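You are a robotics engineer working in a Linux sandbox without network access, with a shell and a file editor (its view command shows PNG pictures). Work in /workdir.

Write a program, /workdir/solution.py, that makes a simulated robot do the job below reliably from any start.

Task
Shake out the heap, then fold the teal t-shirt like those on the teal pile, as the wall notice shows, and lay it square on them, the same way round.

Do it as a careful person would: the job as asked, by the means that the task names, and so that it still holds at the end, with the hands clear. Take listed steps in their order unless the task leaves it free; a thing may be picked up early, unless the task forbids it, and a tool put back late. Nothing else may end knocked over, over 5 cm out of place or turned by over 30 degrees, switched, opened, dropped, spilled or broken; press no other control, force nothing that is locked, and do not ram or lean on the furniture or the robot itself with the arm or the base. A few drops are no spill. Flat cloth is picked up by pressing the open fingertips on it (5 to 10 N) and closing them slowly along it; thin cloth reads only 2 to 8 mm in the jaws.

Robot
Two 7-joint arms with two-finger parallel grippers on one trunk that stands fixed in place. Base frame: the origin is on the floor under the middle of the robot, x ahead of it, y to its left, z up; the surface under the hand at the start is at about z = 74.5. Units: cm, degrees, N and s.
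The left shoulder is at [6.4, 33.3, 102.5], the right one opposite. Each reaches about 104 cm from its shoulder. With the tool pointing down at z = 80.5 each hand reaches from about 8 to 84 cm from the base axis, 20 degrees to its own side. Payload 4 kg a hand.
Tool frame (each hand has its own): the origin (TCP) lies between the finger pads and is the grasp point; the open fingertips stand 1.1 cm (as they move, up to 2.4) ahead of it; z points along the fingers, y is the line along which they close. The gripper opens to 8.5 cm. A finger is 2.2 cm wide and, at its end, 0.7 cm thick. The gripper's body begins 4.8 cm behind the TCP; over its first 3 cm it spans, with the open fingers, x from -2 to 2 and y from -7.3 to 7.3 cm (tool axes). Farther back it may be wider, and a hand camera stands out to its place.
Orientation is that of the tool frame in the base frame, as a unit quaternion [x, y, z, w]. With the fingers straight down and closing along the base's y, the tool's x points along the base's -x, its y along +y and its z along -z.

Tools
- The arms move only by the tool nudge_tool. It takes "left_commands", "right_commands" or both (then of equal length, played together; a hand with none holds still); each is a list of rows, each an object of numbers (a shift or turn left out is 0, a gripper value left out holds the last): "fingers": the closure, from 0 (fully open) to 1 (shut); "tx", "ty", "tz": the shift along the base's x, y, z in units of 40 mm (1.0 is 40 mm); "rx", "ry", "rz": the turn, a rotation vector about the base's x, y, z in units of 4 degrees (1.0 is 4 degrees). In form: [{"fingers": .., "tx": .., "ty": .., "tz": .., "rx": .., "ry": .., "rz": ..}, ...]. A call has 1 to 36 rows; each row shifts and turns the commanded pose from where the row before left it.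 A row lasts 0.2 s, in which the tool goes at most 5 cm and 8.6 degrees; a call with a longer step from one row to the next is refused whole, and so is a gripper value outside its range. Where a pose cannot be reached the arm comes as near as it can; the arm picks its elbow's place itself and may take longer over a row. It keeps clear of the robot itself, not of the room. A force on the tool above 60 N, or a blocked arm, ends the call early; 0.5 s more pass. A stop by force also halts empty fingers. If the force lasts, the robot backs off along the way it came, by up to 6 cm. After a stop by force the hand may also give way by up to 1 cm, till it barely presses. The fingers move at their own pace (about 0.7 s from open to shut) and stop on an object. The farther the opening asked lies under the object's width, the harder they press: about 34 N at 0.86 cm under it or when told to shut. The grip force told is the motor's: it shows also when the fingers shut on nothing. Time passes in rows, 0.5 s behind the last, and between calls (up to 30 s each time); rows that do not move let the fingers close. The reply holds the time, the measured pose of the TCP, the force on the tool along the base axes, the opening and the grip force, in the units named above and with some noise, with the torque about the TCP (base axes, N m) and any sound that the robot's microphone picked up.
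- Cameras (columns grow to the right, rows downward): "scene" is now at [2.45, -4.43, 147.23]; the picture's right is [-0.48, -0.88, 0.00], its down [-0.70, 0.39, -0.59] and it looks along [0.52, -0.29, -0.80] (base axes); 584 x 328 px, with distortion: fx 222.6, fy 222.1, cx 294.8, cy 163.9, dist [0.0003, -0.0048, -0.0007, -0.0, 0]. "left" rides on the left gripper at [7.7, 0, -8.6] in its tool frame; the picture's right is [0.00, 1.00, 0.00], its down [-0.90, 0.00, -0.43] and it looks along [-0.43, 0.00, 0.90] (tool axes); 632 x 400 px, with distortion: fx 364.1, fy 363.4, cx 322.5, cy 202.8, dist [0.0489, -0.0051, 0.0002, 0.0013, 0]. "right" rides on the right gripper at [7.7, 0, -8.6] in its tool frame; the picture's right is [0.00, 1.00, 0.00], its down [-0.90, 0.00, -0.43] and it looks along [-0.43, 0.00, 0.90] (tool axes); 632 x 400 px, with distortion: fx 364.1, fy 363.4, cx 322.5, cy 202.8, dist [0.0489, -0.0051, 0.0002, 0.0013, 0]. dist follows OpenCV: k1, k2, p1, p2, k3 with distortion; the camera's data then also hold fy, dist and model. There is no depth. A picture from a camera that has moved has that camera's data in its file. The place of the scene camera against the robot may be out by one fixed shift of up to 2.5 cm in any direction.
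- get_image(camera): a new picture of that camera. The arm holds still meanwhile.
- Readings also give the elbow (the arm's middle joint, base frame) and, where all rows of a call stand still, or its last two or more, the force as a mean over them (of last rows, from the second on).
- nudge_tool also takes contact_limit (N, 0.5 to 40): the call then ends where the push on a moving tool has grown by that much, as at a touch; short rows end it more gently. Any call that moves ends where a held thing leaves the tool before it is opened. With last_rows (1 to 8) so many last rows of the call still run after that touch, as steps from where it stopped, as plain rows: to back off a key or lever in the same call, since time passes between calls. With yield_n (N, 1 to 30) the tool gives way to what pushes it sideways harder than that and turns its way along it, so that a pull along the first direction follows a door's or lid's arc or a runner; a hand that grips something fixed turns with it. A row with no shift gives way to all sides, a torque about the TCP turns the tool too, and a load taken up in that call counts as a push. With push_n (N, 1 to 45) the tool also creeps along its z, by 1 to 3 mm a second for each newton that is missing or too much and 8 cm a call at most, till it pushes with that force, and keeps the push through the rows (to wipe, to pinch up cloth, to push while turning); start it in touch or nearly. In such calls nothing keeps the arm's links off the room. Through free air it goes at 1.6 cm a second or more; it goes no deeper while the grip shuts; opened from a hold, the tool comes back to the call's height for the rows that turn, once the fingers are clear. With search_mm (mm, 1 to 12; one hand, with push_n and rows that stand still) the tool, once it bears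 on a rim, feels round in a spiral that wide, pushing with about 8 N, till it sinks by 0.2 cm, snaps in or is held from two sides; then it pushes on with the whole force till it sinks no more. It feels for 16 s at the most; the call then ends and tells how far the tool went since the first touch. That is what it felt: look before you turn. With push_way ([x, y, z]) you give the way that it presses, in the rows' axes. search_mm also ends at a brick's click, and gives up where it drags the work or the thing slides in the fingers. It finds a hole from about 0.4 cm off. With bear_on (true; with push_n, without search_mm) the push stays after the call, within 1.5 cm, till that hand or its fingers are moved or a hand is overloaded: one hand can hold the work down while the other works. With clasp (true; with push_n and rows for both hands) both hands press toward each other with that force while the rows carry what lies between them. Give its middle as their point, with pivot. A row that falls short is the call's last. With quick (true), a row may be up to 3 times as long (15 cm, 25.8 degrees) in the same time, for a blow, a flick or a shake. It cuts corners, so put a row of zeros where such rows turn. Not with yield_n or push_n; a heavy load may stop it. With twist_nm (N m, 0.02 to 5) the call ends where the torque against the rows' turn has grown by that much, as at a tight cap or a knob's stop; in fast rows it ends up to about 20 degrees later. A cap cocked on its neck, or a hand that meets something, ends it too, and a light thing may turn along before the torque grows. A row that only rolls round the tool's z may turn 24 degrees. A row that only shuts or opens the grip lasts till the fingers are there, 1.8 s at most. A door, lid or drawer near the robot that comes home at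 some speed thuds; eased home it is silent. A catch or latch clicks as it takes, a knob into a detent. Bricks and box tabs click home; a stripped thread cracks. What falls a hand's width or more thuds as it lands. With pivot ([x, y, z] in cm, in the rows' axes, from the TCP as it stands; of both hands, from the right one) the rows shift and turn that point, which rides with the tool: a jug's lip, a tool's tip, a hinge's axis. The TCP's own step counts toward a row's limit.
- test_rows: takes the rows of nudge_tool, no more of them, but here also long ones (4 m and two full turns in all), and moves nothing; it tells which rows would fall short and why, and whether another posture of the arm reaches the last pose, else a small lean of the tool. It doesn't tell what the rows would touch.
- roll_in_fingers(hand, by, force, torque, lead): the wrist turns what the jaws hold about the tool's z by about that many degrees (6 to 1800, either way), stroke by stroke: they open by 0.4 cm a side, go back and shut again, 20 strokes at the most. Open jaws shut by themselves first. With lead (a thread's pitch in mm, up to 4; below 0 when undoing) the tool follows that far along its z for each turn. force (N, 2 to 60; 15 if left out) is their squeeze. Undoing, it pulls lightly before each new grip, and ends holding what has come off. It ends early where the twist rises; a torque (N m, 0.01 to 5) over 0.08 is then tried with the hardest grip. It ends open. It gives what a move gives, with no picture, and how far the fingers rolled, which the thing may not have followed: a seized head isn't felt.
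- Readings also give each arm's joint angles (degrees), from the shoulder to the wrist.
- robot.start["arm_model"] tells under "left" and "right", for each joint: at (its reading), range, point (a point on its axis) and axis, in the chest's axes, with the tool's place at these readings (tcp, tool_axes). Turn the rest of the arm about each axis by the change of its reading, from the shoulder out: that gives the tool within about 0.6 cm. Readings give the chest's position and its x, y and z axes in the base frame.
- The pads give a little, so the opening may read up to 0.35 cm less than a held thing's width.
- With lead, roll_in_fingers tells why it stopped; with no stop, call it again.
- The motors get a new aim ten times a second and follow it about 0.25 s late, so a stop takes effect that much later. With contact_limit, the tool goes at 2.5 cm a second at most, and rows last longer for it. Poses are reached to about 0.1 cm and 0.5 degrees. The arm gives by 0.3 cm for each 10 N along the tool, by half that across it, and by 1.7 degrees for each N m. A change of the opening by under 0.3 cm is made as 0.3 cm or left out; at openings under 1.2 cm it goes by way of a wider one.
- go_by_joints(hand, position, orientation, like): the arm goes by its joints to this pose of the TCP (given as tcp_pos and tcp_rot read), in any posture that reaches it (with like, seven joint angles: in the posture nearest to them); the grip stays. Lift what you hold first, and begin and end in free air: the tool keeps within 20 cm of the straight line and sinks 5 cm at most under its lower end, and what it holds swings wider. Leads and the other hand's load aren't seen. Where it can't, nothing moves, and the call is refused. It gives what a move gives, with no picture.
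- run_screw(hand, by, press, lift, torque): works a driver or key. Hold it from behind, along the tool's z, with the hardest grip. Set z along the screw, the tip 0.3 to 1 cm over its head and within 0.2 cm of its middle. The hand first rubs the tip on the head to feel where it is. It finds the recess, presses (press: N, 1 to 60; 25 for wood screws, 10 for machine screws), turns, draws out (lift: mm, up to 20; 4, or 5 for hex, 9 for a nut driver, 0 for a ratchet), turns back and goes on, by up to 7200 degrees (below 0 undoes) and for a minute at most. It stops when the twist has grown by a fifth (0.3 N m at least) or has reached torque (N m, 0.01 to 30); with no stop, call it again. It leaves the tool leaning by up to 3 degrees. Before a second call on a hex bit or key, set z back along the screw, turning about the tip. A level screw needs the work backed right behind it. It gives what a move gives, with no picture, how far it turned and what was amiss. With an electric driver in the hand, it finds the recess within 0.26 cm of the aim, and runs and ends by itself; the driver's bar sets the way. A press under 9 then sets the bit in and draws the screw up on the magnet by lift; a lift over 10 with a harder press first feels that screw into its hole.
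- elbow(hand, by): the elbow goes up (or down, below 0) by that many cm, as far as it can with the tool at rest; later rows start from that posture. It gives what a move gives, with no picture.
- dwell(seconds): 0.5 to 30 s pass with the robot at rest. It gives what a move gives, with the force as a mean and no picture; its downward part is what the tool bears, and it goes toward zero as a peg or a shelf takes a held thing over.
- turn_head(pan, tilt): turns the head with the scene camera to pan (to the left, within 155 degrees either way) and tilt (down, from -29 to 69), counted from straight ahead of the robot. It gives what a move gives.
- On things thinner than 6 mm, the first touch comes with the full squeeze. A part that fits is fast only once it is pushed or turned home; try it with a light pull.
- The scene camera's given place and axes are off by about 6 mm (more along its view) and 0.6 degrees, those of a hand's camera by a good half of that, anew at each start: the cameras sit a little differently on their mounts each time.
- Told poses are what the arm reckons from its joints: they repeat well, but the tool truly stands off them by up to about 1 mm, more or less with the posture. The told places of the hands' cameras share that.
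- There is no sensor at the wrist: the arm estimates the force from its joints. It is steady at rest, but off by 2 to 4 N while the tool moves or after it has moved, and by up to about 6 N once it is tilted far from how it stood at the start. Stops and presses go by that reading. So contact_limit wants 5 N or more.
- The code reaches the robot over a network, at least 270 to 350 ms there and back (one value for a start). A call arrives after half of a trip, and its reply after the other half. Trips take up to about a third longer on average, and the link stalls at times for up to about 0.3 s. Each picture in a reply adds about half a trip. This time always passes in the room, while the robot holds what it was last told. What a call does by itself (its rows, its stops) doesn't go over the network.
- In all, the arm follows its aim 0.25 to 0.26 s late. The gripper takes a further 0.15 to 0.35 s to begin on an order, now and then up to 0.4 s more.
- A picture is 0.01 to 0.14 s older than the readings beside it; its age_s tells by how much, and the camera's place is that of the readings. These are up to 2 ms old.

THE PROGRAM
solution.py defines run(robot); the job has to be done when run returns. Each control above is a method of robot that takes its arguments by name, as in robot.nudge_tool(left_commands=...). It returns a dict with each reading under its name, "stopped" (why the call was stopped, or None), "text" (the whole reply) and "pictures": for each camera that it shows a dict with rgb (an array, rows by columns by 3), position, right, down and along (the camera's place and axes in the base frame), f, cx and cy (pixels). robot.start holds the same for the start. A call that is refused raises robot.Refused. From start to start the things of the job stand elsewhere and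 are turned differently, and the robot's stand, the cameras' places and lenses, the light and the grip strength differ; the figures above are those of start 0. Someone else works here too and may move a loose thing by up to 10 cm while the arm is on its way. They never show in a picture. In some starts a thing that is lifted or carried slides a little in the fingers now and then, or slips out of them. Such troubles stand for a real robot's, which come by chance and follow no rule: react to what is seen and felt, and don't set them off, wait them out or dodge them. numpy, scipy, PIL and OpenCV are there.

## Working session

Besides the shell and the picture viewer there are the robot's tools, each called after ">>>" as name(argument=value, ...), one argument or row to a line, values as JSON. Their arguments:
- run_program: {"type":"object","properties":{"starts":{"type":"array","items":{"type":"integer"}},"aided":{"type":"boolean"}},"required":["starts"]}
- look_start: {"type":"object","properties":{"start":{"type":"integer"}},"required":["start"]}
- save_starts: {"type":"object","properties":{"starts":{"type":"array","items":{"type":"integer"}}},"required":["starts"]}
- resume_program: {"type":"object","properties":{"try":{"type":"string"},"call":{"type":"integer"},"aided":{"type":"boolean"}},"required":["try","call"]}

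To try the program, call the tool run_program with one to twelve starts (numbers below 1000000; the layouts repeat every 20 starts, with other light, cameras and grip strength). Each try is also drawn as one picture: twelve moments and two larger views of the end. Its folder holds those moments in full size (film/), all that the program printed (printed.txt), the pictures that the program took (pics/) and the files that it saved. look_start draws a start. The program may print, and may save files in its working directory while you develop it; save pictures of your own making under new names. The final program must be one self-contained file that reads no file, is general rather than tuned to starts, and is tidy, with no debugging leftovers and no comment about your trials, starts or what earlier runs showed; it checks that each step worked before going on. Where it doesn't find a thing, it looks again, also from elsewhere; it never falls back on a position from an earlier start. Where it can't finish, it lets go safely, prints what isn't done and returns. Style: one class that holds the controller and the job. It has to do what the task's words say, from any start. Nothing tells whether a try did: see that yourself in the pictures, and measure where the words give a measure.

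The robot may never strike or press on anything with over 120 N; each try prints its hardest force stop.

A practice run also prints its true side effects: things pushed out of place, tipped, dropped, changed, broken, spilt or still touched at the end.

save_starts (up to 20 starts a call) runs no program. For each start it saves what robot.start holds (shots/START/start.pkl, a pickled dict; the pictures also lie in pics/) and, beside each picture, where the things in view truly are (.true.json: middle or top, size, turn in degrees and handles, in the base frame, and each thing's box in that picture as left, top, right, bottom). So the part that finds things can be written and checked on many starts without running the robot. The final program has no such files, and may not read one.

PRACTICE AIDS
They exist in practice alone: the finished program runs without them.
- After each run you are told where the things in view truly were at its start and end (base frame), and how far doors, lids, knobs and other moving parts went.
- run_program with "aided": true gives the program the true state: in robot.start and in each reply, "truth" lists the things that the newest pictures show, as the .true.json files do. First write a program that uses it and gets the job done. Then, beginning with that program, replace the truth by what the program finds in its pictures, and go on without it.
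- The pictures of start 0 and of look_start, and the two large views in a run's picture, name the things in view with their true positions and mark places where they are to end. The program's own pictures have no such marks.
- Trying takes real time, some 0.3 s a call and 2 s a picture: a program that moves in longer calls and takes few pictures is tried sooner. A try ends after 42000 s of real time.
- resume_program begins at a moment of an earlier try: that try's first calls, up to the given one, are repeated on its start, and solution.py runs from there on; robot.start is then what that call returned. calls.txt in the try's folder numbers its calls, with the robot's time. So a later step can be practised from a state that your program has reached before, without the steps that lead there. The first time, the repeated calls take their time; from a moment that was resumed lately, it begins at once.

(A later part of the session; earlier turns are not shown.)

```bash
cd /workdir/dev; cat kin.py geo.py lib.py mock.py render.py t1.py
```

```text
import numpy as np, pickle
from scipy.spatial.transform import Rotation as Rot
V=np.array([.70711,-.70711,0]);U=np.array([-.70711,-.70711,0]);Z=np.array([0,0,1.])
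def T(u,v,z): return U*u+V*v+Z*z
def toT(p): p=np.asarray(p,float); return np.stack([p@U,p@V,p[...,2]],-1)
def frame(z,x):
    z=np.array(z,float); z/=np.linalg.norm(z); x=np.array(x,float); x=x-z*(x@z); x/=np.linalg.norm(x)
    return np.array([x,np.cross(z,x),z]).T
def tool(az,tilt,roll=0):
    """fingers lean by tilt toward table azimuth az (0 = +u, 90 = +v); camera on top"""
    a,t=np.radians([az,tilt]); h=U*np.cos(a)+V*np.sin(a)
    R=frame(h*np.sin(t)-Z*np.cos(t),h*np.cos(t)+Z*np.sin(t))
    return R@Rot.from_rotvec([0,0,np.radians(roll)]).as_matrix()
def rod(a,t):
    K=np.array([[0,-a[2],a[1]],[a[2],0,-a[0]],[-a[1],a[0],0]]); return np.eye(3)+np.sin(t)*K+(1-np.cos(t))*K@K
class Arm:
    def __init__(s,start,h):
        m=start['arm_model'][h]; c=np.array(start['chest position'])
        s.q0=np.array(m['at']); s.lim=np.array(m['range']); s.P=np.array(m['point'])+c; s.A=np.array(m['axis']); s.A/=np.linalg.norm(s.A,axis=1)[:,None]
        s.tcp=np.array(m['tcp'])+c; s.R=np.array(m['tool_axes']).T; s.sh=s.P[1]
    def fk(s,q):
        R=np.eye(3); t=np.zeros(3); P=[];A=[]
        for p,a,d in zip(s.P,s.A,np.radians(q-s.q0)):
            P.append(R@p+t); A.append(R@a); r=rod(a,d); t=t+R@(p-r@p); R=R@r
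        return R@s.tcp+t,R@s.R,np.array(P),np.array(A)
    def ik(s,p,R,q,n=60,up=0.5):
        q=np.array(q,float)
        for i in range(n):
            p1,R1,P,A=s.fk(q)
            e=np.r_[p-p1,30*Rot.from_matrix(R@R1.T).as_rotvec()]
            J=np.r_[np.cross(A,p1-P).T,30*A.T]
            Ji=J.T@np.linalg.inv(J@J.T+4*np.eye(6))
            g=np.zeros(7); g[:3]=np.cross(A[:3],P[3]-P[:3])[:,2]*0.01*up*(i<n-10)
            d=Ji@e+g-Ji@(J@g); d*=min(1,.3/np.abs(d).max())
            q=np.clip(q+np.degrees(d),s.lim[:,0],s.lim[:,1])
        p1,R1,P,A=s.fk(q)
        return q,np.linalg.norm(p-p1),np.degrees(np.linalg.norm(Rot.from_matrix(R@R1.T).as_rotvec())),P
import numpy as np, cv2, json, pickle
def load(path):
    p=json.load(open(path.replace('.png','.json')))
    for k in ('position','right','down','along','dist'): p[k]=np.array(p[k],float)
    p['rgb']=cv2.imread(path)[...,::-1].copy()
    return p
def K(p): return np.array([[p['f'],0,p['cx']],[0,p['fy'],p['cy']],[0,0,1.]])
def Rm(p): return np.array([p['right'],p['down'],p['along']])
def project(p,P):
    P=np.asarray(P,float); q=(P-p['position'])@Rm(p).T
    z=np.maximum(q[...,2],1e-3); x=q[...,0]/z; y=q[...,1]/z
    k1,k2,p1,p2,k3=p['dist']; r2=np.minimum(x*x+y*y,4); g=1+k1*r2+k2*r2*r2+k3*r2**3
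    return np.stack([p['f']*(x*g+2*p1*x*y+p2*(r2+2*x*x))+p['cx'],p['fy']*(y*g+p1*(r2+2*y*y)+2*p2*x*y)+p['cy']],-1)
def rays(p,uv):
    n=cv2.undistortPoints(np.asarray(uv,float).reshape(-1,1,2),K(p),p['dist']).reshape(-1,2)
    d=np.c_[n,np.ones(len(n))]@Rm(p); return d/np.linalg.norm(d,axis=1)[:,None]
def hit(p,uv,z):
    d=rays(p,uv); return p['position']+d*((z-p['position'][2])/d[:,2])[:,None]
def ortho(p,z,x0,x1,y0,y1,s=4):
    X,Y=np.meshgrid(np.arange(x1,x0,-1/s),np.arange(y1,y0,-1/s),indexing='ij')
    uv=project(p,np.stack([X,Y,0*X+z],-1)).astype(np.float32)
    return cv2.remap(p['rgb'],uv[...,0],uv[...,1],cv2.INTER_LINEAR)
import sys, time, json
sys.path.insert(0,'/workdir/dev')
from kin import *
from geo import *
np.set_printoptions(precision=1,suppress=True,linewidth=160)
H=('left','right')
SH={'left':np.array([-28.1,-19]),'right':np.array([19.6,27.8])}
def az_of(h,p): return np.degrees(np.arctan2(p[1]-SH[h][1],p[0]-SH[h][0]))
class Ctl:
    """pose = [u,v,z,az,tilt,roll]"""
    def __init__(s,robot):
        s.r=robot; s.last=robot.start; s.P={}; s.t0=time.time()
        for h in H: s.sync(h)
    def sync(s,h):
        p=toT(s.last[h+'_tcp_pos']); R=Rot.from_quat(s.last[h+'_tcp_rot']).as_matrix()
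        z=toT(R[:,2]); tilt=np.degrees(np.arccos(-z[2])); az=np.degrees(np.arctan2(z[1],z[0]))
        nat=az_of(h,p)
        if tilt<2: az=nat; tilt=0
        az=nat+(az-nat+180)%360-180
        if abs(az-nat)>120: az=nat+(az-nat)%360-180; tilt=-tilt
        M=tool(az,tilt).T@R; roll=np.degrees(np.arctan2(M[1,0],M[0,0]))
        s.P[h]=np.r_[p,az,tilt,roll]
    def state(s,tag=''):
        r=s.last
        o=f"[{r['t']:.1f}|{time.time()-s.t0:.0f}] {tag}"
        for h in H: o+=f"\n   {h[0]} {toT(r[h+'_tcp_pos'])} F{toT(r[h+'_ft_force'])} gap {r[h+'_finger_gap']} q{np.round(r[h+'_joint angles']).astype(int)}"
        for l in r['text'].split('\n'):
            if l and not l.startswith(('t:','left_','right_','chest','head pan')) and 'allow a turn' not in l: o+='\n   ! '+l
        print(o,flush=True)
    def rows(s,h,poses,fingers=None):
        p0=np.array(s.last[h+'_tcp_pos']); R0=Rot.from_quat(s.last[h+'_tcp_rot']).as_matrix(); out=[]
        for i,P in enumerate(poses):
            p=T(*P[:3]); R=tool(*P[3:]); d=(p-p0)/4; w=np.degrees(Rot.from_matrix(R@R0.T).as_rotvec())/4
            row=dict(zip(('tx','ty','tz','rx','ry','rz'),map(float,np.r_[d,w])))
            if fingers is not None: row['fingers']=float(fingers[i])
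            out.append(row); p0,R0=p,R
        return out
    def play(s,tr,fing=None,tag='',**kw):
        n=len(next(iter(tr.values())))
        for i in range(0,n,36):
            a={h+'_commands':s.rows(h,tr[h][i:i+36],None if not fing or h not in fing else fing[h][i:i+36]) for h in tr}
            s.last=s.r.nudge_tool(**a,**kw)
            bad=s.last['stopped'] or 'out of reach' in s.last['text']
            for h in tr:
                s.P[h]=np.array(tr[h][min(n,i+36)-1],float)
                if bad: s.sync(h)
            if bad: break
        s.state(tag); return not bad
    def full(s,h,P,prev):
        P=list(P)
        if len(P)==3: P+=list(prev[3:])
        if P[3] is None: P[3]=az_of(h,P)
        return np.array(P,float)
    def move(s,left=None,right=None,step=4.0,turn=7.0,grip=None,tag='',**kw):
        W={h:w for h,w in zip(H,(left,right)) if w is not None}
        for h in W:
            w=W[h] if np.ndim(W[h][0]) or isinstance(W[h][0],(list,tuple)) else [W[h]]
            o=[s.P[h]]
            for P in w: o.append(s.full(h,P,o[-1]))
            W[h]=o
        tr={h:[] for h in W}
        for k in range(len(next(iter(W.values())))-1):
            n=1
            for h in W:
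                a,b=W[h][k],W[h][k+1]
                Rs=[tool(*(a+(b-a)*t)[3:]) for t in np.linspace(0,1,9)]
                ang=max(np.degrees(Rot.from_matrix(x@y.T).magnitude()) for x,y in zip(Rs,Rs[1:]))*8
                n=max(n,int(np.ceil(max(np.linalg.norm((b-a)[:3])/step,ang/turn))))
            for h in W: tr[h]+=[W[h][k]+(W[h][k+1]-W[h][k])*(i+1)/n for i in range(n)]
        n=len(next(iter(tr.values())))
        return s.play(tr,None if grip is None else {h:[grip]*n for h in tr},tag,**kw)
    def grip(s,hands,f,n=1,f0=0,tag='grip',**kw):
        hands=[hands] if isinstance(hands,str) else hands
        s.last=s.r.nudge_tool(**{h+'_commands':[{'fingers':float(f0+(f-f0)*(i+1)/n)} for i in range(n)] for h in hands},**kw); s.state(tag)
    def posture(s,h,P):
        P=s.full(h,P,s.P[h]); az=az_of(h,P)
        like=[135-az if h=='left' else az-135,35,0,90,0,50,P[5] if h=='left' else -P[5]]
        s.last=s.r.go_by_joints(hand=h,position=list(map(float,T(*P[:3]))),orientation=list(map(float,Rot.from_matrix(tool(*P[3:])).as_quat())),like=list(map(float,like)))
        s.P[h]=P; s.state('posture')
    def head(s,pan,tilt): s.last=s.r.turn_head(pan=pan,tilt=tilt)
    def wait(s,t): s.last=s.r.dwell(seconds=t); s.state('wait')
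    def pic(s,c):
        r=s.r.get_image(camera=c); s.truth=r.get('truth')
        if s.truth: s.show_truth(s.truth)
        return r['pictures'][c]
    def show_truth(s,tr):
        for t in (tr['things'] if isinstance(tr,dict) else tr):
            if 'own_corners' in t: print('   truth',toT(t['own_corners']).round(1).tolist(),'neck',toT(t['neck']),'open',t['lies_open'],'top',t['top_z'],'c',toT(t['centre']),{k:v for k,v in t.items() if k not in('own_corners','neck','lies_open','top_z','centre','corners','box','name')})
            else: print('   truth',t)

import os
from scipy import ndimage as ndi
ZT=74.5
def planar(r,z,t):
    t=np.radians(t); wx=r-30.95*np.sin(t); wz=z-102.5+30.95*np.cos(t); d=np.hypot(wx,wz)
    c=(d*d-42.08**2-31.44**2)/(2*42.08*31.44); j4=np.arccos(np.clip(c,-1,1))
    j2=np.arctan2(wx,wz)-np.arctan2(31.44*np.sin(j4),42.08+31.44*np.cos(j4))
    return np.degrees(j2),np.degrees(j4),180-np.degrees(t+j2+j4),d
def lean(h,p,want=0):
    t=np.arange(-20,140.); j2,j4,j6,d=planar(np.linalg.norm(np.array(p[:2])-SH[h]),p[2],t)
    cost=np.abs(t-want)+20*np.maximum(0,d-70.5)+6*np.maximum(0,j4-138)+3*np.maximum(0,22-j6)+3*np.maximum(0,j6-105)
    return t[np.argmin(cost)]
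def pose(h,u,v,z,want=0,roll=0): return [u,v,z,az_of(h,[u,v]),lean(h,[u,v,z],want),roll]
def roll_for(az,tilt,close):
    """roll that puts the closing line in the vertical plane of table azimuth close"""
    d=np.radians((close-az)%180-90)
    return -np.degrees(np.arctan2(np.sin(d)*np.cos(np.radians(tilt)),np.cos(d)))
S=3.0; U0,U1,V0,V1=-70,100,30,124
def grid(z=ZT+.5):
    vv,uu=np.meshgrid(np.arange(V1,V0,-1/S),np.arange(U0,U1,1/S),indexing='ij')
    return uu,vv,uu[...,None]*U+vv[...,None]*V+z*Z
GU,GV,GP=grid()
def tealness(rgb):
    b=cv2.GaussianBlur(rgb.astype(np.float32),(0,0),.8); t=np.log((b[...,1]+b[...,2])/2+6)-np.log(b[...,0]+6)
    return t
def top(p,img=None):
    uv=project(p,GP).astype(np.float32); return cv2.remap(p['rgb'] if img is None else img,uv[...,0],uv[...,1],cv2.INTER_LINEAR)
def shirt_pts(p,umax=46):
    t=tealness(p['rgb']); m=top(p,(t>np.percentile(t,35)+.25).astype(np.float32))>.5
    m&=(GU<umax)&(GV<121); m=ndi.binary_opening(m,iterations=1)
    lab,n=ndi.label(ndi.binary_dilation(m,iterations=4)); k=np.argmax(np.bincount(lab[m],minlength=n+1))
    m=ndi.binary_fill_holes(m&(lab==k)); return np.c_[GU[m],GV[m]]
def tip(P,d,depth=4):
    d=np.array(d,float)/np.linalg.norm(d); s=P@d; e=P[np.argmax(s)]
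    return P[np.linalg.norm(P-e,axis=1)<depth].mean(0)
class Late(Exception): pass
def guard(minutes,slot=None):
    """dev: wall-clock limit for a batch"""
    f='/workdir/dev/batch.t0'
    if not os.path.exists(f): open(f,'w').write(str(time.time()))
    t0=float(open(f).read()); print('began',round(time.time()-t0),'s into batch',flush=True)
    if slot and time.time()-t0>slot*60: raise Late()
    st=Ctl.state
    def state(s,tag=''):
        st(s,tag)
        if time.time()-t0>minutes*60: raise Late()
    Ctl.state=state
def start_no():
    try: return int(os.getcwd().split('start')[-1])
    except Exception: return int(os.environ.get('START',0))
import sys,os,importlib.util,pickle
sys.path.insert(0,'/workdir/dev')
from kin import *
class Mock:
    class Refused(Exception): pass
    def __init__(s,n):
        s.start=pickle.load(open(f'/workdir/shots/{n%20}/start.pkl','rb')); s.arm={h:Arm(s.start,h) for h in('left','right')}
        s.q={h:s.arm[h].q0.copy() for h in s.arm}; s.t=0; s.gap={h:8.5 for h in s.arm}; s.note=''
    def rep(s):
        r={'t':s.t,'stopped':None,'text':s.note,'pictures':{}}; s.note=''; s.t+=.4
        for h,a in s.arm.items():
            p,R,P,_=a.fk(s.q[h]); r.update({h+'_tcp_pos':p,h+'_tcp_rot':Rot.from_matrix(R).as_quat(),h+'_ft_force':np.zeros(3),h+'_finger_gap':s.gap[h],h+'_joint angles':s.q[h],h+'_elbow':P[3]})
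        return r
    def nudge_tool(s,left_commands=None,right_commands=None,quick=False,**kw):
        n=0
        for h,rows in (('left',left_commands),('right',right_commands)):
            if not rows: continue
            assert len(rows)<=36; n=len(rows); p,R,_,_=s.arm[h].fk(s.q[h])
            for i,r in enumerate(rows):
                d=4*np.array([r.get(k,0) for k in('tx','ty','tz')]); w=4*np.array([r.get(k,0) for k in('rx','ry','rz')]); k=3 if quick else 1
                if np.linalg.norm(d)>5*k or np.linalg.norm(w)>8.6*k: raise s.Refused(f'long row {h} {i} {d} {w}')
                p=p+d; R=Rot.from_rotvec(np.radians(w)).as_matrix()@R
                s.q[h],e,er,_=s.arm[h].ik(p,R,s.q[h],n=16)
                if e>.5 or er>2: s.note+=f'{h} out of reach row {i} {e:.1f} {er:.1f}\n'; break
                if 'fingers' in r: s.gap[h]=max(.4,8.5*(1-r['fingers']))
        s.t+=.2*n+.5; return s.rep()
    def go_by_joints(s,hand,position,orientation,like=None):
        s.q[hand],e,er,_=s.arm[hand].ik(np.array(position),Rot.from_quat(orientation).as_matrix(),like); assert e<.3; s.t+=3; return s.rep()
    def turn_head(s,pan,tilt): s.t+=1.5; return s.rep()
    def dwell(s,seconds): s.t+=seconds; return s.rep()
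    def get_image(s,camera): s.t+=.5; return {'pictures':{camera:s.start['pictures']['scene']}}
if __name__=='__main__':
    os.environ['START']=sys.argv[1]
    sp=importlib.util.spec_from_file_location('sol','/workdir/solution.py'); m=importlib.util.module_from_spec(sp); sp.loader.exec_module(m); m.run(Mock(int(sys.argv[1])))
    if os.path.exists('/workdir/dev/batch.t0'): os.remove('/workdir/dev/batch.t0')
import numpy as np, cv2
def raster(uv,z,T,W,H):
    """returns triangle id, barycentrics, depth per pixel"""
    P=uv[T].astype(np.float32); Zt=z[T]; ok=(Zt.min(1)>1.0)
    lo=np.maximum(np.ceil(P.min(1)),0).astype(int); hi=np.minimum(np.floor(P.max(1)),[W-1,H-1]).astype(int); sz=hi-lo+1
    e1=P[:,1]-P[:,0]; e2=P[:,2]-P[:,0]; det=e1[:,0]*e2[:,1]-e1[:,1]*e2[:,0]
    ids=np.nonzero(ok&(sz>0).all(1)&(np.abs(det)>1e-6))[0]; D=np.zeros(W*H,np.float32); tid=np.full(W*H,-1); B=np.zeros((W*H,2),np.float32)
    cnt=sz[ids].prod(1); cs=np.cumsum(cnt)
    for part in np.split(ids,np.searchsorted(cs,np.arange(1,cs[-1]//1500000+1)*1500000) if len(ids) else []):
        if not len(part): continue
        c=sz[part].prod(1); t=np.repeat(part,c); k=np.arange(c.sum())-np.repeat(np.cumsum(c)-c,c); y,x=np.divmod(k,sz[t,0]); x+=lo[t,0]; y+=lo[t,1]
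        dx=(x-P[t,0,0]).astype(np.float32); dy=(y-P[t,0,1]).astype(np.float32); a=(dx*e2[t,1]-dy*e2[t,0])/det[t]; b=(dy*e1[t,0]-dx*e1[t,1])/det[t]
        m=(a>=0)&(b>=0)&(a+b<=1); t,a,b,px=t[m],a[m],b[m],(y*W+x)[m]
        iz=((1-a-b)/Zt[t,0]+a/Zt[t,1]+b/Zt[t,2]).astype(np.float32); np.maximum.at(D,px,iz); m=D[px]==iz
        tid[px[m]]=t[m]; B[px[m],0]=a[m]; B[px[m],1]=b[m]
    return tid,B,np.where(D>0,1/np.maximum(D,1e-9),1e4)
def print_colour(x,y):
    """colour of the shirt's front at pattern x,y"""
    c=np.tile(np.array([50,104,108],np.float32),(len(x),1)); d=65.5-y; ax=np.abs(x)
    c[((ax<2.6)&(d>16.5)&(d<26)&~((ax<1.9)&(d>17.3)&(d<25.6)))|((ax<2.8)&(d>26)&(d<29.5))|((ax<8)&(d>31)&(d<34.5)&(np.sin(x*4.5)>-.6))]=(205,202,178)
    c[(ax<1.1)&(d>19.8)&(d<25)]=(210,130,55); return c
def cloth_pixels(cl,X,tid,B,view):
    T=cl.T; fn=np.cross(X[T[:,1]]-X[T[:,0]],X[T[:,2]]-X[T[:,0]]); fn/=np.linalg.norm(fn,axis=1)[:,None]+1e-9
    vn=np.zeros((2,len(X),3)); np.add.at(vn,(np.repeat(cl.side,3),T.ravel()),np.repeat(fn,3,0))
    w=np.c_[1-B.sum(1),B]; n=(vn[cl.side[tid][:,None],T[tid]]*w[...,None]).sum(1); n/=np.linalg.norm(n,axis=1)[:,None]+1e-9
    out=(fn[tid]*view).sum(1)<0; n*=np.where(out,1,-1)[:,None]; m=(cl.M[T[tid],:2]*w[...,None]).sum(1)
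    c=print_colour(np.where(out&(cl.side[tid]==1),m[:,0],99),m[:,1])
    return c*(.62+.42*np.clip(n@np.array([.25,-.35,.9]),-.3,1))[:,None]
def ao(img,D,sc):
    d=np.minimum(D,300).astype(np.float32); o=np.clip((d-cv2.GaussianBlur(np.minimum(d,cv2.erode(d,np.ones((9,9)))+4),(0,0),sc)).clip(0,2)*.28,0,.4)
    return img*(1-o*(d<cv2.erode(d,np.ones((9,9)))+8))[...,None]
def view(cl,X=None,box=(-70,90,35,123),s=3.,el=90):
    """debug view, orthographic from above (el=90) or obliquely from the robot's side"""
    X=np.array(cl.X if X is None else X,float); W,H=int((box[1]-box[0])*s),int((box[3]-box[2])*s); e=np.radians(el)
    pr=lambda X:np.c_[(X[:,0]-box[0])*s,(box[3]-(box[2]+(X[:,1]-box[2])*np.sin(e)+X[:,2]*np.cos(e)))*s]
    tid,B,D=raster(pr(X),250-X[:,2]*np.sin(e)+X[:,1]*np.cos(e),cl.T,W,H); img=np.full((H*W,3),150,np.float32); m=tid>=0
    img=img.reshape(H,W,3); u,v,a=cl.pile; a=np.radians(a); c=np.array([[-14.3,-18.6],[14.3,-18.6],[14.3,18.6],[-14.3,18.6]])@np.array([[np.cos(a),np.sin(a)],[-np.sin(a),np.cos(a)]])+[u,v]
    cv2.fillPoly(img,[pr(np.c_[c,np.full(4,3.9)]).round().astype(np.int32)],(190,120,120)); cv2.polylines(img,[pr(np.array([[-66,45,0],[126,45,0],[126,121,0],[-66,121,0.]])).astype(np.int32)],True,(90,60,30))
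    img=img.reshape(-1,3); img[m]=cloth_pixels(cl,X,tid[m],B[m],np.array([0,np.cos(e),-np.sin(e)]))*1.35
    return ao(img.reshape(H,W,3),np.where(m,D,250).reshape(H,W),2).clip(0,255).astype(np.uint8)[...,::-1].copy()
def sheet(ims,cols,path='/workdir/dev/o.png'):
    ims=list(ims)+[ims[0]*0]*(-len(ims)%cols); cv2.imwrite(path,np.vstack([np.hstack(ims[i:i+cols]) for i in range(0,len(ims),cols)]))
from cloth import *; from render import *; import time
t=time.time(); c=Cloth(); print(c.n,len(c.T),time.time()-t); c.flat(0,80,0); ims=[]
def snap(el=90): ims.append(view(c,box=(-60,50,35,135),s=3.4,el=el)); print(round(c.t,1),round(time.time()-t,1),[(L['m'],L['n']) for L in c.lists],round(c.vmax,2),c.X[:,2].max(), (np.linalg.norm(c.X[c.E[:,0]]-c.X[c.E[:,1]],axis=1)/c.L).max())
t=time.time(); c.run(.5); snap()
def grab(px,py):
    c.w[:c.n]=1; i=np.nonzero(np.linalg.norm(c.X-c.X[c.near(px,py)],axis=1)<2.5)[0]; c.w[i]=0; return i
def move(i,p,T):
    c.v[:,i]=((np.array(p)-c.X[i].mean(0))/T)[:,None]; c.run(T); c.v[:,i]=0
i=grab(0,30); move(i,(0,80,60),2); c.run(1); snap(10); move(i,(0,80,12),2); c.w[:c.n]=1; c.run(1.5); snap()
i=grab(35,48); move(i,(-35,75,90),3); c.run(2); snap(10); move(i,(42,75,4),5); c.run(.5); snap()
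i=grab(22,0); move(i,(-35,75,90),3); c.run(2); snap(10); move(i,(42,75,4),5); c.run(.5); snap()
i=grab(35,48); move(i,(-35,75,90),3); c.run(2); snap(10)
sheet(ims,4)
```

```bash
cd /workdir; cat solution.py; ls runs/005_start0 runs/005_start0/*/ runs/004_start0 runs/004_start0/*/; cat runs/005_start0/calls.txt | cut -c1-200; cat shots/0/pics/*scene.true.json
```

```text
import sys; sys.path.insert(0,'/workdir/dev')
from lib import *
def pinch(c,h,pt,close,variant):
    P=pose(h,pt[0],pt[1],ZT+12); P[4]=lean(h,[pt[0],pt[1],ZT+2]); P[5]=roll_for(P[3],P[4],close)
    c.move(**{h:P},grip=0.1,step=4.8,turn=8,tag='hover')
    c.pic(h)
    t=np.radians(P[4]); R=tool(*P[3:])
    low=lambda adv,gap: adv*np.cos(t)+1.1*abs(R[2,0])+(gap/2+.7)*abs(R[2,1])
    if variant==0:
        c.move(**{h:[[pt[0],pt[1],ZT+5],[pt[0],pt[1],ZT+low(1.5,7.6)+.2]]},step=3,tag='down')
        n=6; f=np.linspace(.2,1,n); P0=c.P[h]
        tr=[P0+np.array([0,0,low(min(2.4,1.5+1.6*x),8.5*(1-x))-low(1.5,7.6)-.3,0,0,0]) for x in f]
        c.play({h:tr+[tr[-1]+np.array([0,0,.02*k,0,0,0]) for k in (1,2,3)]},{h:list(f)+[1]*3},tag='close')
    else:
        c.move(**{h:[[pt[0],pt[1],ZT+5],[pt[0],pt[1],ZT+low(1.5,7.6)+.6]]},step=3,tag='down')
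        c.last=c.r.nudge_tool(**{h+'_commands':[{'fingers':f} for f in (.1,.1,.1,.3,.5,.7,.9,1,1)]},push_n=7,push_way=[0,0,-1]); c.state('push close'); c.P[h][:3]=toT(c.last[h+'_tcp_pos'])
def shake(c,h,variant):
    P=c.P[h]; tr=[]
    for k in range(3):
        for d in ((-9,-9,0,0) if variant==0 else (1,1,-1,-1)):
            tr.append(P+(np.array([0,0,d,0,0,0]) if variant==0 else np.array([3.6*d,4.8*d,0,0,0,0])))
    c.play({h:tr+[P]},quick=True,tag='shake')
def main(robot):
    guard(45,8); n=start_no()
    c=Ctl(robot); h='right'
    c.head(-42,38)
    c.move(left=pose('left',-40,22,105),right=pose('right',45,70,110),step=4.8,turn=8)
    P=shirt_pts(c.pic('scene'))
    d=[(1,-.3),(-1,-.6),(0,-1),(1,-1)][n%4]
    for k in range(3):
        pt=tip(P,d); print('tip',pt,'area',len(P)/9)
        pinch(c,h,pt,np.degrees(np.arctan2(d[1],d[0]))+90,n%2)
        c.move(right=[pose(h,pt[0],pt[1],95),pose(h,-35,72,125,40),pose(h,-40,72,168,90)],step=4.8,turn=8,tag='lift')
        shake(c,h,(n//2)%2)
        c.pic('scene')
        c.move(right=[pose(h,-15,72,135,45),pose(h,15,72,103,10),pose(h,42,72,80,0)],step=4.8,turn=8,tag='lay')
        c.pic('scene')
        c.grip(h,0); c.move(right=pose(h,45,70,105),step=4.8,tag='up')
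        P=shirt_pts(c.pic('scene')); d=(-1,0)
def run(robot):
    try: main(robot)
    except Late: print('late')
runs/004_start0:
calls.txt
film
film.png
pics
printed.txt
solution.py

runs/004_start0/film/:
00_0s.png
01_7s.png
02_19s.png
03_20s.png
04_28s.png
05_35s.png
06_47s.png
07_50s.png
08_55s.png
09_55s.png
10_59s.png
11_59s.png

runs/004_start0/pics/:
000_left.json
000_left.png
000_right.json
000_right.png
000_scene.json
000_scene.png
005_right.json
005_right.png
008_right.json
008_right.png
009_scene.json
009_scene.png
011_right.json
011_right.png
014_right.json
014_right.png
017_right.json
017_right.png
025_scene.json
025_scene.png
029_scene.json
029_scene.png
031_scene.json
031_scene.png

runs/005_start0:
calls.txt
film
film.png
pics
printed.txt
solution.py

runs/005_start0/film/:
00_0s.png
01_6s.png
02_7s.png
03_7s.png
04_12s.png
05_23s.png
06_29s.png
07_36s.png
08_37s.png
09_37s.png
10_44s.png
11_44s.png

runs/005_start0/pics/:
000_left.json
000_left.png
000_right.json
000_right.png
000_scene.json
000_scene.png
004_scene.json
004_scene.png
006_right.json
006_right.png
015_scene.json
015_scene.png
1 1.5 s turn_head
2 6.3 s nudge_tool
3 6.7 s get_image
4 11.4 s nudge_tool
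5 11.8 s get_image
6 13.9 s nudge_tool
7 22.6 s nudge_tool
8 28.9 s nudge_tool
9 36.2 s nudge_tool
10 36.6 s get_image
11 43.8 s nudge_tool
{"time_s": 0.0, "things": [{"name": "teal t-shirt", "centre": [60.8, -42.1, 78.9], "corners": [[45.9, -47.7, 75.2], [63.5, -54.8, 75.5], [70.7, -41.2, 80.6], [59.5, -30.7, 74.8]], "top_z": 88.9, "own_corners": [[53.6, -36.0, 74.9], [62.9, -41.5, 74.7], [46.3, -45.3, 75.7], [60.2, -33.0, 74.6]], "lies_open": 0.12, "neck": [66.3, -52.1, 75.0], "box": [279, 96, 333, 151]}]}
```

View /workdir/start0/pics/000_scene.png

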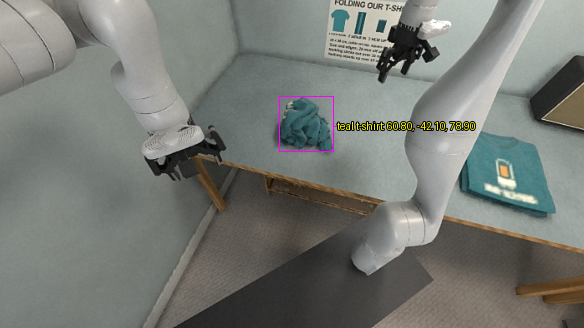

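```bash
cd /workdir; for k in 0 1 2 3 4 5 6 7 8 9 10 11; do echo == $k; grep -E "truth|gap 0\.|tip" runs/005_start$k/printed.txt | cut -c1-200 | tail -4; ls runs/005_start$k/pics | grep png | tr '\n' ' '; done; cat dev/mont.py
```

```text
== 0
   r [-40.1  72.  167.6] F[-4.5  1.4 -1.8] gap 0.84 q[ 5 28 -9 26 10 21 -4]
   r [-40.   71.9 168.1] F[-4.6  1.5 -1.3] gap 0.84 q[  3  28 -16  26  17  20  -6]
   truth [[-47.7, 70.6, 105.3], [-42.1, 74.9, 127.8], [-42.9, 72.3, 166.1], [-42.4, 68.5, 113.5]] neck [-36.6  75.2 147.6] open 0.07 top 171.7 c [-43.6  73.8 140. ] {}
   r [41.8 72.1 80. ] F[ 0.5 -1.5  0.3] gap 0.79 q[-66  42  11  94 -10  44   9]
000_left.png 000_right.png 000_scene.png 004_scene.png 006_right.png 015_scene.png == 1
   r [-39.7  71.9 167.6] F[-2.2  0.5  2.2] gap 0.99 q[ 13  26  15  29 -23  19  12]
   r [-40.   72.1 167.9] F[-3.5  0.7  0.2] gap 0.99 q[ 11  27  13  26 -20  21  10]
   truth [[-50.8, 76.2, 136.9], [-40.6, 74.0, 145.8], [-49.0, 70.4, 133.9], [-42.0, 83.4, 127.0]] neck [-34.9  63.4 134.9] open 0.09 top 171.8 c [-41.6  74.2 149.2] {}
   r [42. 72. 80.] F[-2.3 -1.   1.5] gap 0.96 q[-52  46  34  95 -32  49  27]
000_left.png 000_right.png 000_scene.png 004_scene.png 007_right.png 015_scene.png == 2
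   truth [[-9.5, 84.0, 74.9], [-8.0, 73.2, 74.7], [-22.1, 83.9, 75.6], [-2.3, 80.9, 74.6]] neck [-17.   62.6  75.1] open 0.13 top 86.6 c [-10.4  74.2  78.2] {}
   r [-23.5  82.5  77.2] F[ 0.1 -0.3  5.6] gap 0.52 q[-17  74 -40  37  39  77  39]
   r [-39.9  72.  167.6] F[-1.8  0.5  0. ] gap 0.49 q[ -3  30 -38  26  43  23 -17]
   r [-40.1  72.  168. ] F[-2.6 -0.8  0.8] gap 0.49 q[ -2  30 -38  24  43  22 -16]
000_left.png 000_right.png 000_scene.png 004_scene.png 006_right.png 013_scene.png 016_scene.png 019_scene.png 021_right.png == 3
   truth [[-17.6, 77.7, 74.6], [-6.9, 68.8, 75.6], [40.8, 72.2, 79.4], [-8.9, 73.8, 74.6]] neck [17.8 68.9 75. ] open 0.29 top 82.5 c [ 8.1 75.8 76.6] {}
   truth {'name': 'folded teal t-shirt', 'centre': [12.6, -88.1, 77.4], 'size': [28.6, 37.2, 2.0], 'yaw': -136.0, 'tilt': 0, 'foot_top_z': [76.5, 78.4]}
   truth {'name': 'folded teal t-shirt', 'centre': [13.2, -88.3, 75.4], 'size': [28.6, 37.2, 2.0], 'yaw': -138.0, 'tilt': 0, 'foot_top_z': [74.1, 76.7]}
tip [-20.   78.8] area 976.6666666666666
000_left.png 000_right.png 000_scene.png 004_scene.png 006_right.png 014_scene.png 017_scene.png 021_scene.png == 4
tip [-23.   81.9] area 421.22222222222223
   truth [[-9.7, 84.4, 74.9], [-7.4, 74.1, 74.9], [-22.8, 81.7, 75.6], [-2.9, 81.2, 74.6]] neck [-12.   63.6  74.8] open 0.12 top 86.7 c [-8.6 74.7 78. ] {}
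   r [-23.2  81.9  77.4] F[-2.  -1.3  9.8] gap 0.32 q[-8 68 -1 41  2 71 51]
   r [-39.8  71.9 167.3] F[-1.2  0.9 -1.9] gap 0.28 q[ 8 26  2 30 -6 18  4]
000_left.png 000_right.png 000_scene.png 004_scene.png 006_right.png 013_scene.png 016_scene.png 020_scene.png 023_right.png == 5
tip [-20.3  69. ] area 507.1111111111111
   truth [[-12.4, 63.4, 74.9], [-15.1, 73.8, 74.7], [-0.7, 64.8, 75.7], [-19.2, 65.9, 74.6]] neck [-10.   83.7  75. ] open 0.12 top 88.3 c [-13.4  72.8  78.8] {}
   truth [[-49.9, 70.9, 148.3], [-40.9, 64.5, 129.5], [-41.1, 75.7, 125.1], [-51.9, 77.5, 152.2]] neck [-47.2  74.  142.3] open 0.09 top 172.3 c [-42.6  74.3 152.1] {}
   r [42.  72.  79.9] F[-1.8  1.8 -2.2] gap 0.99 q[-55  45  29  95 -28  48  24]
000_left.png 000_right.png 000_scene.png 004_scene.png 007_right.png 015_scene.png == 6
   truth {'name': 'folded teal t-shirt', 'centre': [20.9, -97.9, 77.4], 'size': [28.6, 37.2, 2.0], 'yaw': -125.0, 'tilt': 0, 'foot_top_z': [76.5, 78.4]}
   truth {'name': 'folded teal t-shirt', 'centre': [21.9, -97.2, 75.4], 'size': [28.6, 37.2, 2.0], 'yaw': -128.0, 'tilt': 0, 'foot_top_z': [74.1, 76.7]}
tip [-16.2  66.9] area 503.22222222222223
   truth [[-12.4, 63.4, 74.9], [-15.1, 73.8, 74.7], [-0.6, 64.8, 75.6], [-19.2, 65.9, 74.6]] neck [-10.   83.7  75. ] open 0.12 top 88.4 c [-13.5  72.8  78.8] {}
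000_left.png 000_right.png 000_scene.png 004_scene.png 006_right.png == 7
   truth [[-9.5, 83.8, 74.9], [-6.9, 73.3, 74.7], [-21.4, 82.4, 75.7], [-2.8, 81.3, 74.6]] neck [-11.9  63.5  75. ] open 0.12 top 88.7 c [-8.8 74.5 78.9] {}
   r [-2.  69.6 77.2] F[ 1.6 -0.1  7.1] gap 0.88 q[-18  42   1 102   0  36  18]
   r [-40.   71.8 167.7] F[-0.8 -1.1  0.9] gap 0.81 q[ 7 27 -3 26  0 21  1]
   r [-39.9  71.9 168. ] F[-0.   0.1  3.1] gap 0.81 q[ 7 27 -2 26  0 20  1]
000_left.png 000_right.png 000_scene.png 004_scene.png 006_right.png == 8
tip [-23.4  73.8] area 1017.3333333333334
   truth [[-27.1, 73.8, 74.8], [-4.5, 75.9, 76.9], [43.8, 71.8, 75.8], [-10.5, 74.0, 74.6]] neck [20.9 69.2 74.7] open 0.29 top 81.4 c [ 8.6 74.3 76.3] {}
   r [-23.4  73.9  77.2] F[-0.4  0.8  4. ] gap 0.52 q[-10  60 -18  62  18  60  37]
   r [-39.9  71.8 167.7] F[-2.4 -7.2 -0.2] gap 0.52 q[ 5 27 -9 27 10 20 -4]
000_left.png 000_right.png 000_scene.png 004_scene.png 006_right.png 015_scene.png 018_scene.png 021_scene.png 023_right.png == 9
   truth [[11.5, 77.9, 74.8], [3.6, 57.9, 74.7], [5.7, 63.1, 74.6], [30.8, 75.4, 75.3]] neck [14.6 70.2 76.8] open 0.22 top 80.5 c [23.3 67.2 76.7] {}
   truth {'name': 'folded teal t-shirt', 'centre': [14.8, -102.1, 77.4], 'size': [28.6, 37.2, 2.0], 'yaw': -123.0, 'tilt': 0, 'foot_top_z': [76.5, 78.4]}
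   truth {'name': 'folded teal t-shirt', 'centre': [15.6, -101.4, 75.4], 'size': [28.6, 37.2, 2.0], 'yaw': -126.0, 'tilt': 0, 'foot_top_z': [74.1, 76.7]}
tip [ 3.5 58. ] area 616.5555555555555
000_left.png 000_right.png 000_scene.png 004_scene.png 007_right.png 015_scene.png 018_scene.png 022_scene.png == 10
   r [-39.7  71.8 167.1] F[ 0.3 -0.3  3. ] gap 0.75 q[  3  26 -15  29  19  20  -9]
   r [-40.2  71.9 167.9] F[ 1.1 -1.1  3. ] gap 0.75 q[  3  28 -17  24  20  21  -8]
   truth [[-45.9, 80.8, 144.5], [-48.4, 80.7, 158.4], [-49.3, 68.9, 156.2], [-35.8, 71.3, 127.9]] neck [-43.5  67.8 161.2] open 0.08 top 174.2 c [-42.8  74.9 158.3] {}
   r [42.  72.  80.1] F[-0.9 -0.2  1.6] gap 0.75 q[-67  42   9  94 -10  44   9]
000_left.png 000_right.png 000_scene.png 004_scene.png 006_right.png 014_scene.png == 11
tip [-20.   77.5] area 896.3333333333334
   truth [[-20.6, 77.5, 75.0], [-6.6, 72.5, 76.0], [44.8, 70.6, 75.5], [-10.5, 71.1, 74.6]] neck [17.4 67.3 74.7] open 0.28 top 82.0 c [ 9.4 74.6 76.6] {}
   r [-20.2  77.4  76.9] F[ 0.4 -1.1  7.7] gap 0.47 q[-4 60  6 61 -6 60 56]
   r [-39.8  72.2 167.7] F[-1.4  2.1 -2.5] gap 0.43 q[ 12  27  13  27 -16  20   7]
000_left.png 000_right.png 000_scene.png 004_scene.png 006_right.png 013_scene.png 016_scene.png 019_scene.png 021_right.png import sys,glob,cv2,numpy as np,os
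# usage: mont.py run cols scale [filter substrings]
run=glob.glob('/workdir/runs/'+sys.argv[1]+'*')[0]; cols=int(sys.argv[2]); sc=float(sys.argv[3]); f=sys.argv[4:]
fs=sorted(glob.glob(run+'/pics/*.png'))
fs=[x for x in fs if (any(k in os.path.basename(x) for k in f) if f else not os.path.basename(x).startswith('000'))]
ims=[]
for x in fs:
    a=cv2.imread(x); b=np.zeros((400,632,3),np.uint8); b[:a.shape[0],:a.shape[1]]=a
    b=cv2.resize(b,None,fx=sc,fy=sc,interpolation=cv2.INTER_AREA if sc<1 else cv2.INTER_CUBIC); cv2.putText(b,os.path.basename(x)[:-4],(3,14),0,.5,(0,255,255),1); ims.append(b)
ims+=[ims[0]*0]*(-len(ims)%cols)
cv2.imwrite('/workdir/dev/o.png',np.vstack([np.hstack(ims[i:i+cols]) for i in range(0,len(ims),cols)])); print(len(fs))
```

View /workdir/runs/005_start0/film.png

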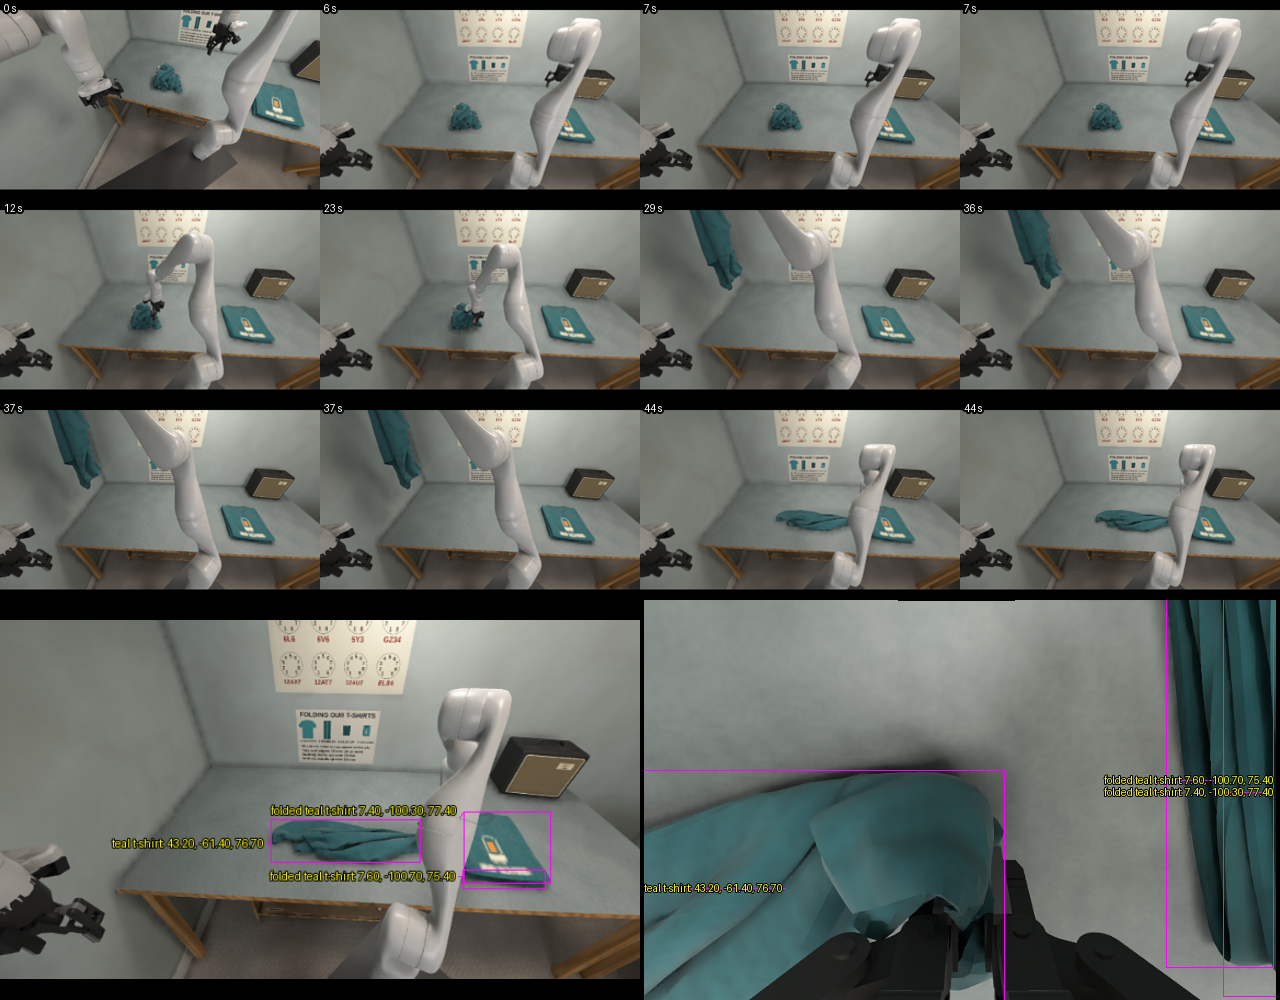

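```bash
cd /workdir; python3 - <<'E'
import cv2,numpy as np
fs=['3/pics/014_scene','3/pics/021_scene','8/pics/015_scene','8/pics/021_scene','11/pics/013_scene','11/pics/019_scene','2/pics/013_scene','2/pics/019_scene','4/pics/013_scene','4/pics/020_scene']
ims=[]
for i,f in enumerate(fs):
    a=cv2.imread('runs/005_start'+f+'.png')
    a=a[0:200,80:200] if i%2==0 else a[150:270,180:420]
    a=cv2.resize(a,None,fx=2.2,fy=2.2,interpolation=cv2.INTER_CUBIC); ims.append(a)
top=np.hstack(ims[0::2]); b=ims[1::2]; b.append(b[0]*0)
bot=np.vstack([np.hstack(b[:3]),np.hstack(b[3:])]); W=max(top.shape[1],bot.shape[1])
pad=lambda a:np.pad(a,((0,0),(0,W-a.shape[1]),(0,0)))
cv2.imwrite('dev/o.png',np.vstack([pad(top),pad(bot)]))
ims=[cv2.imread('runs/005_start'+f+'.png') for f in ['8/pics/023_right','11/pics/021_right','2/pics/021_right','4/pics/023_right']]
cv2.imwrite('dev/o2.png',np.vstack([np.hstack(ims[:2]),np.hstack(ims[2:])]))
E
rm -f dev/m0.png dev/m1.png
```

```text
(no output)
```

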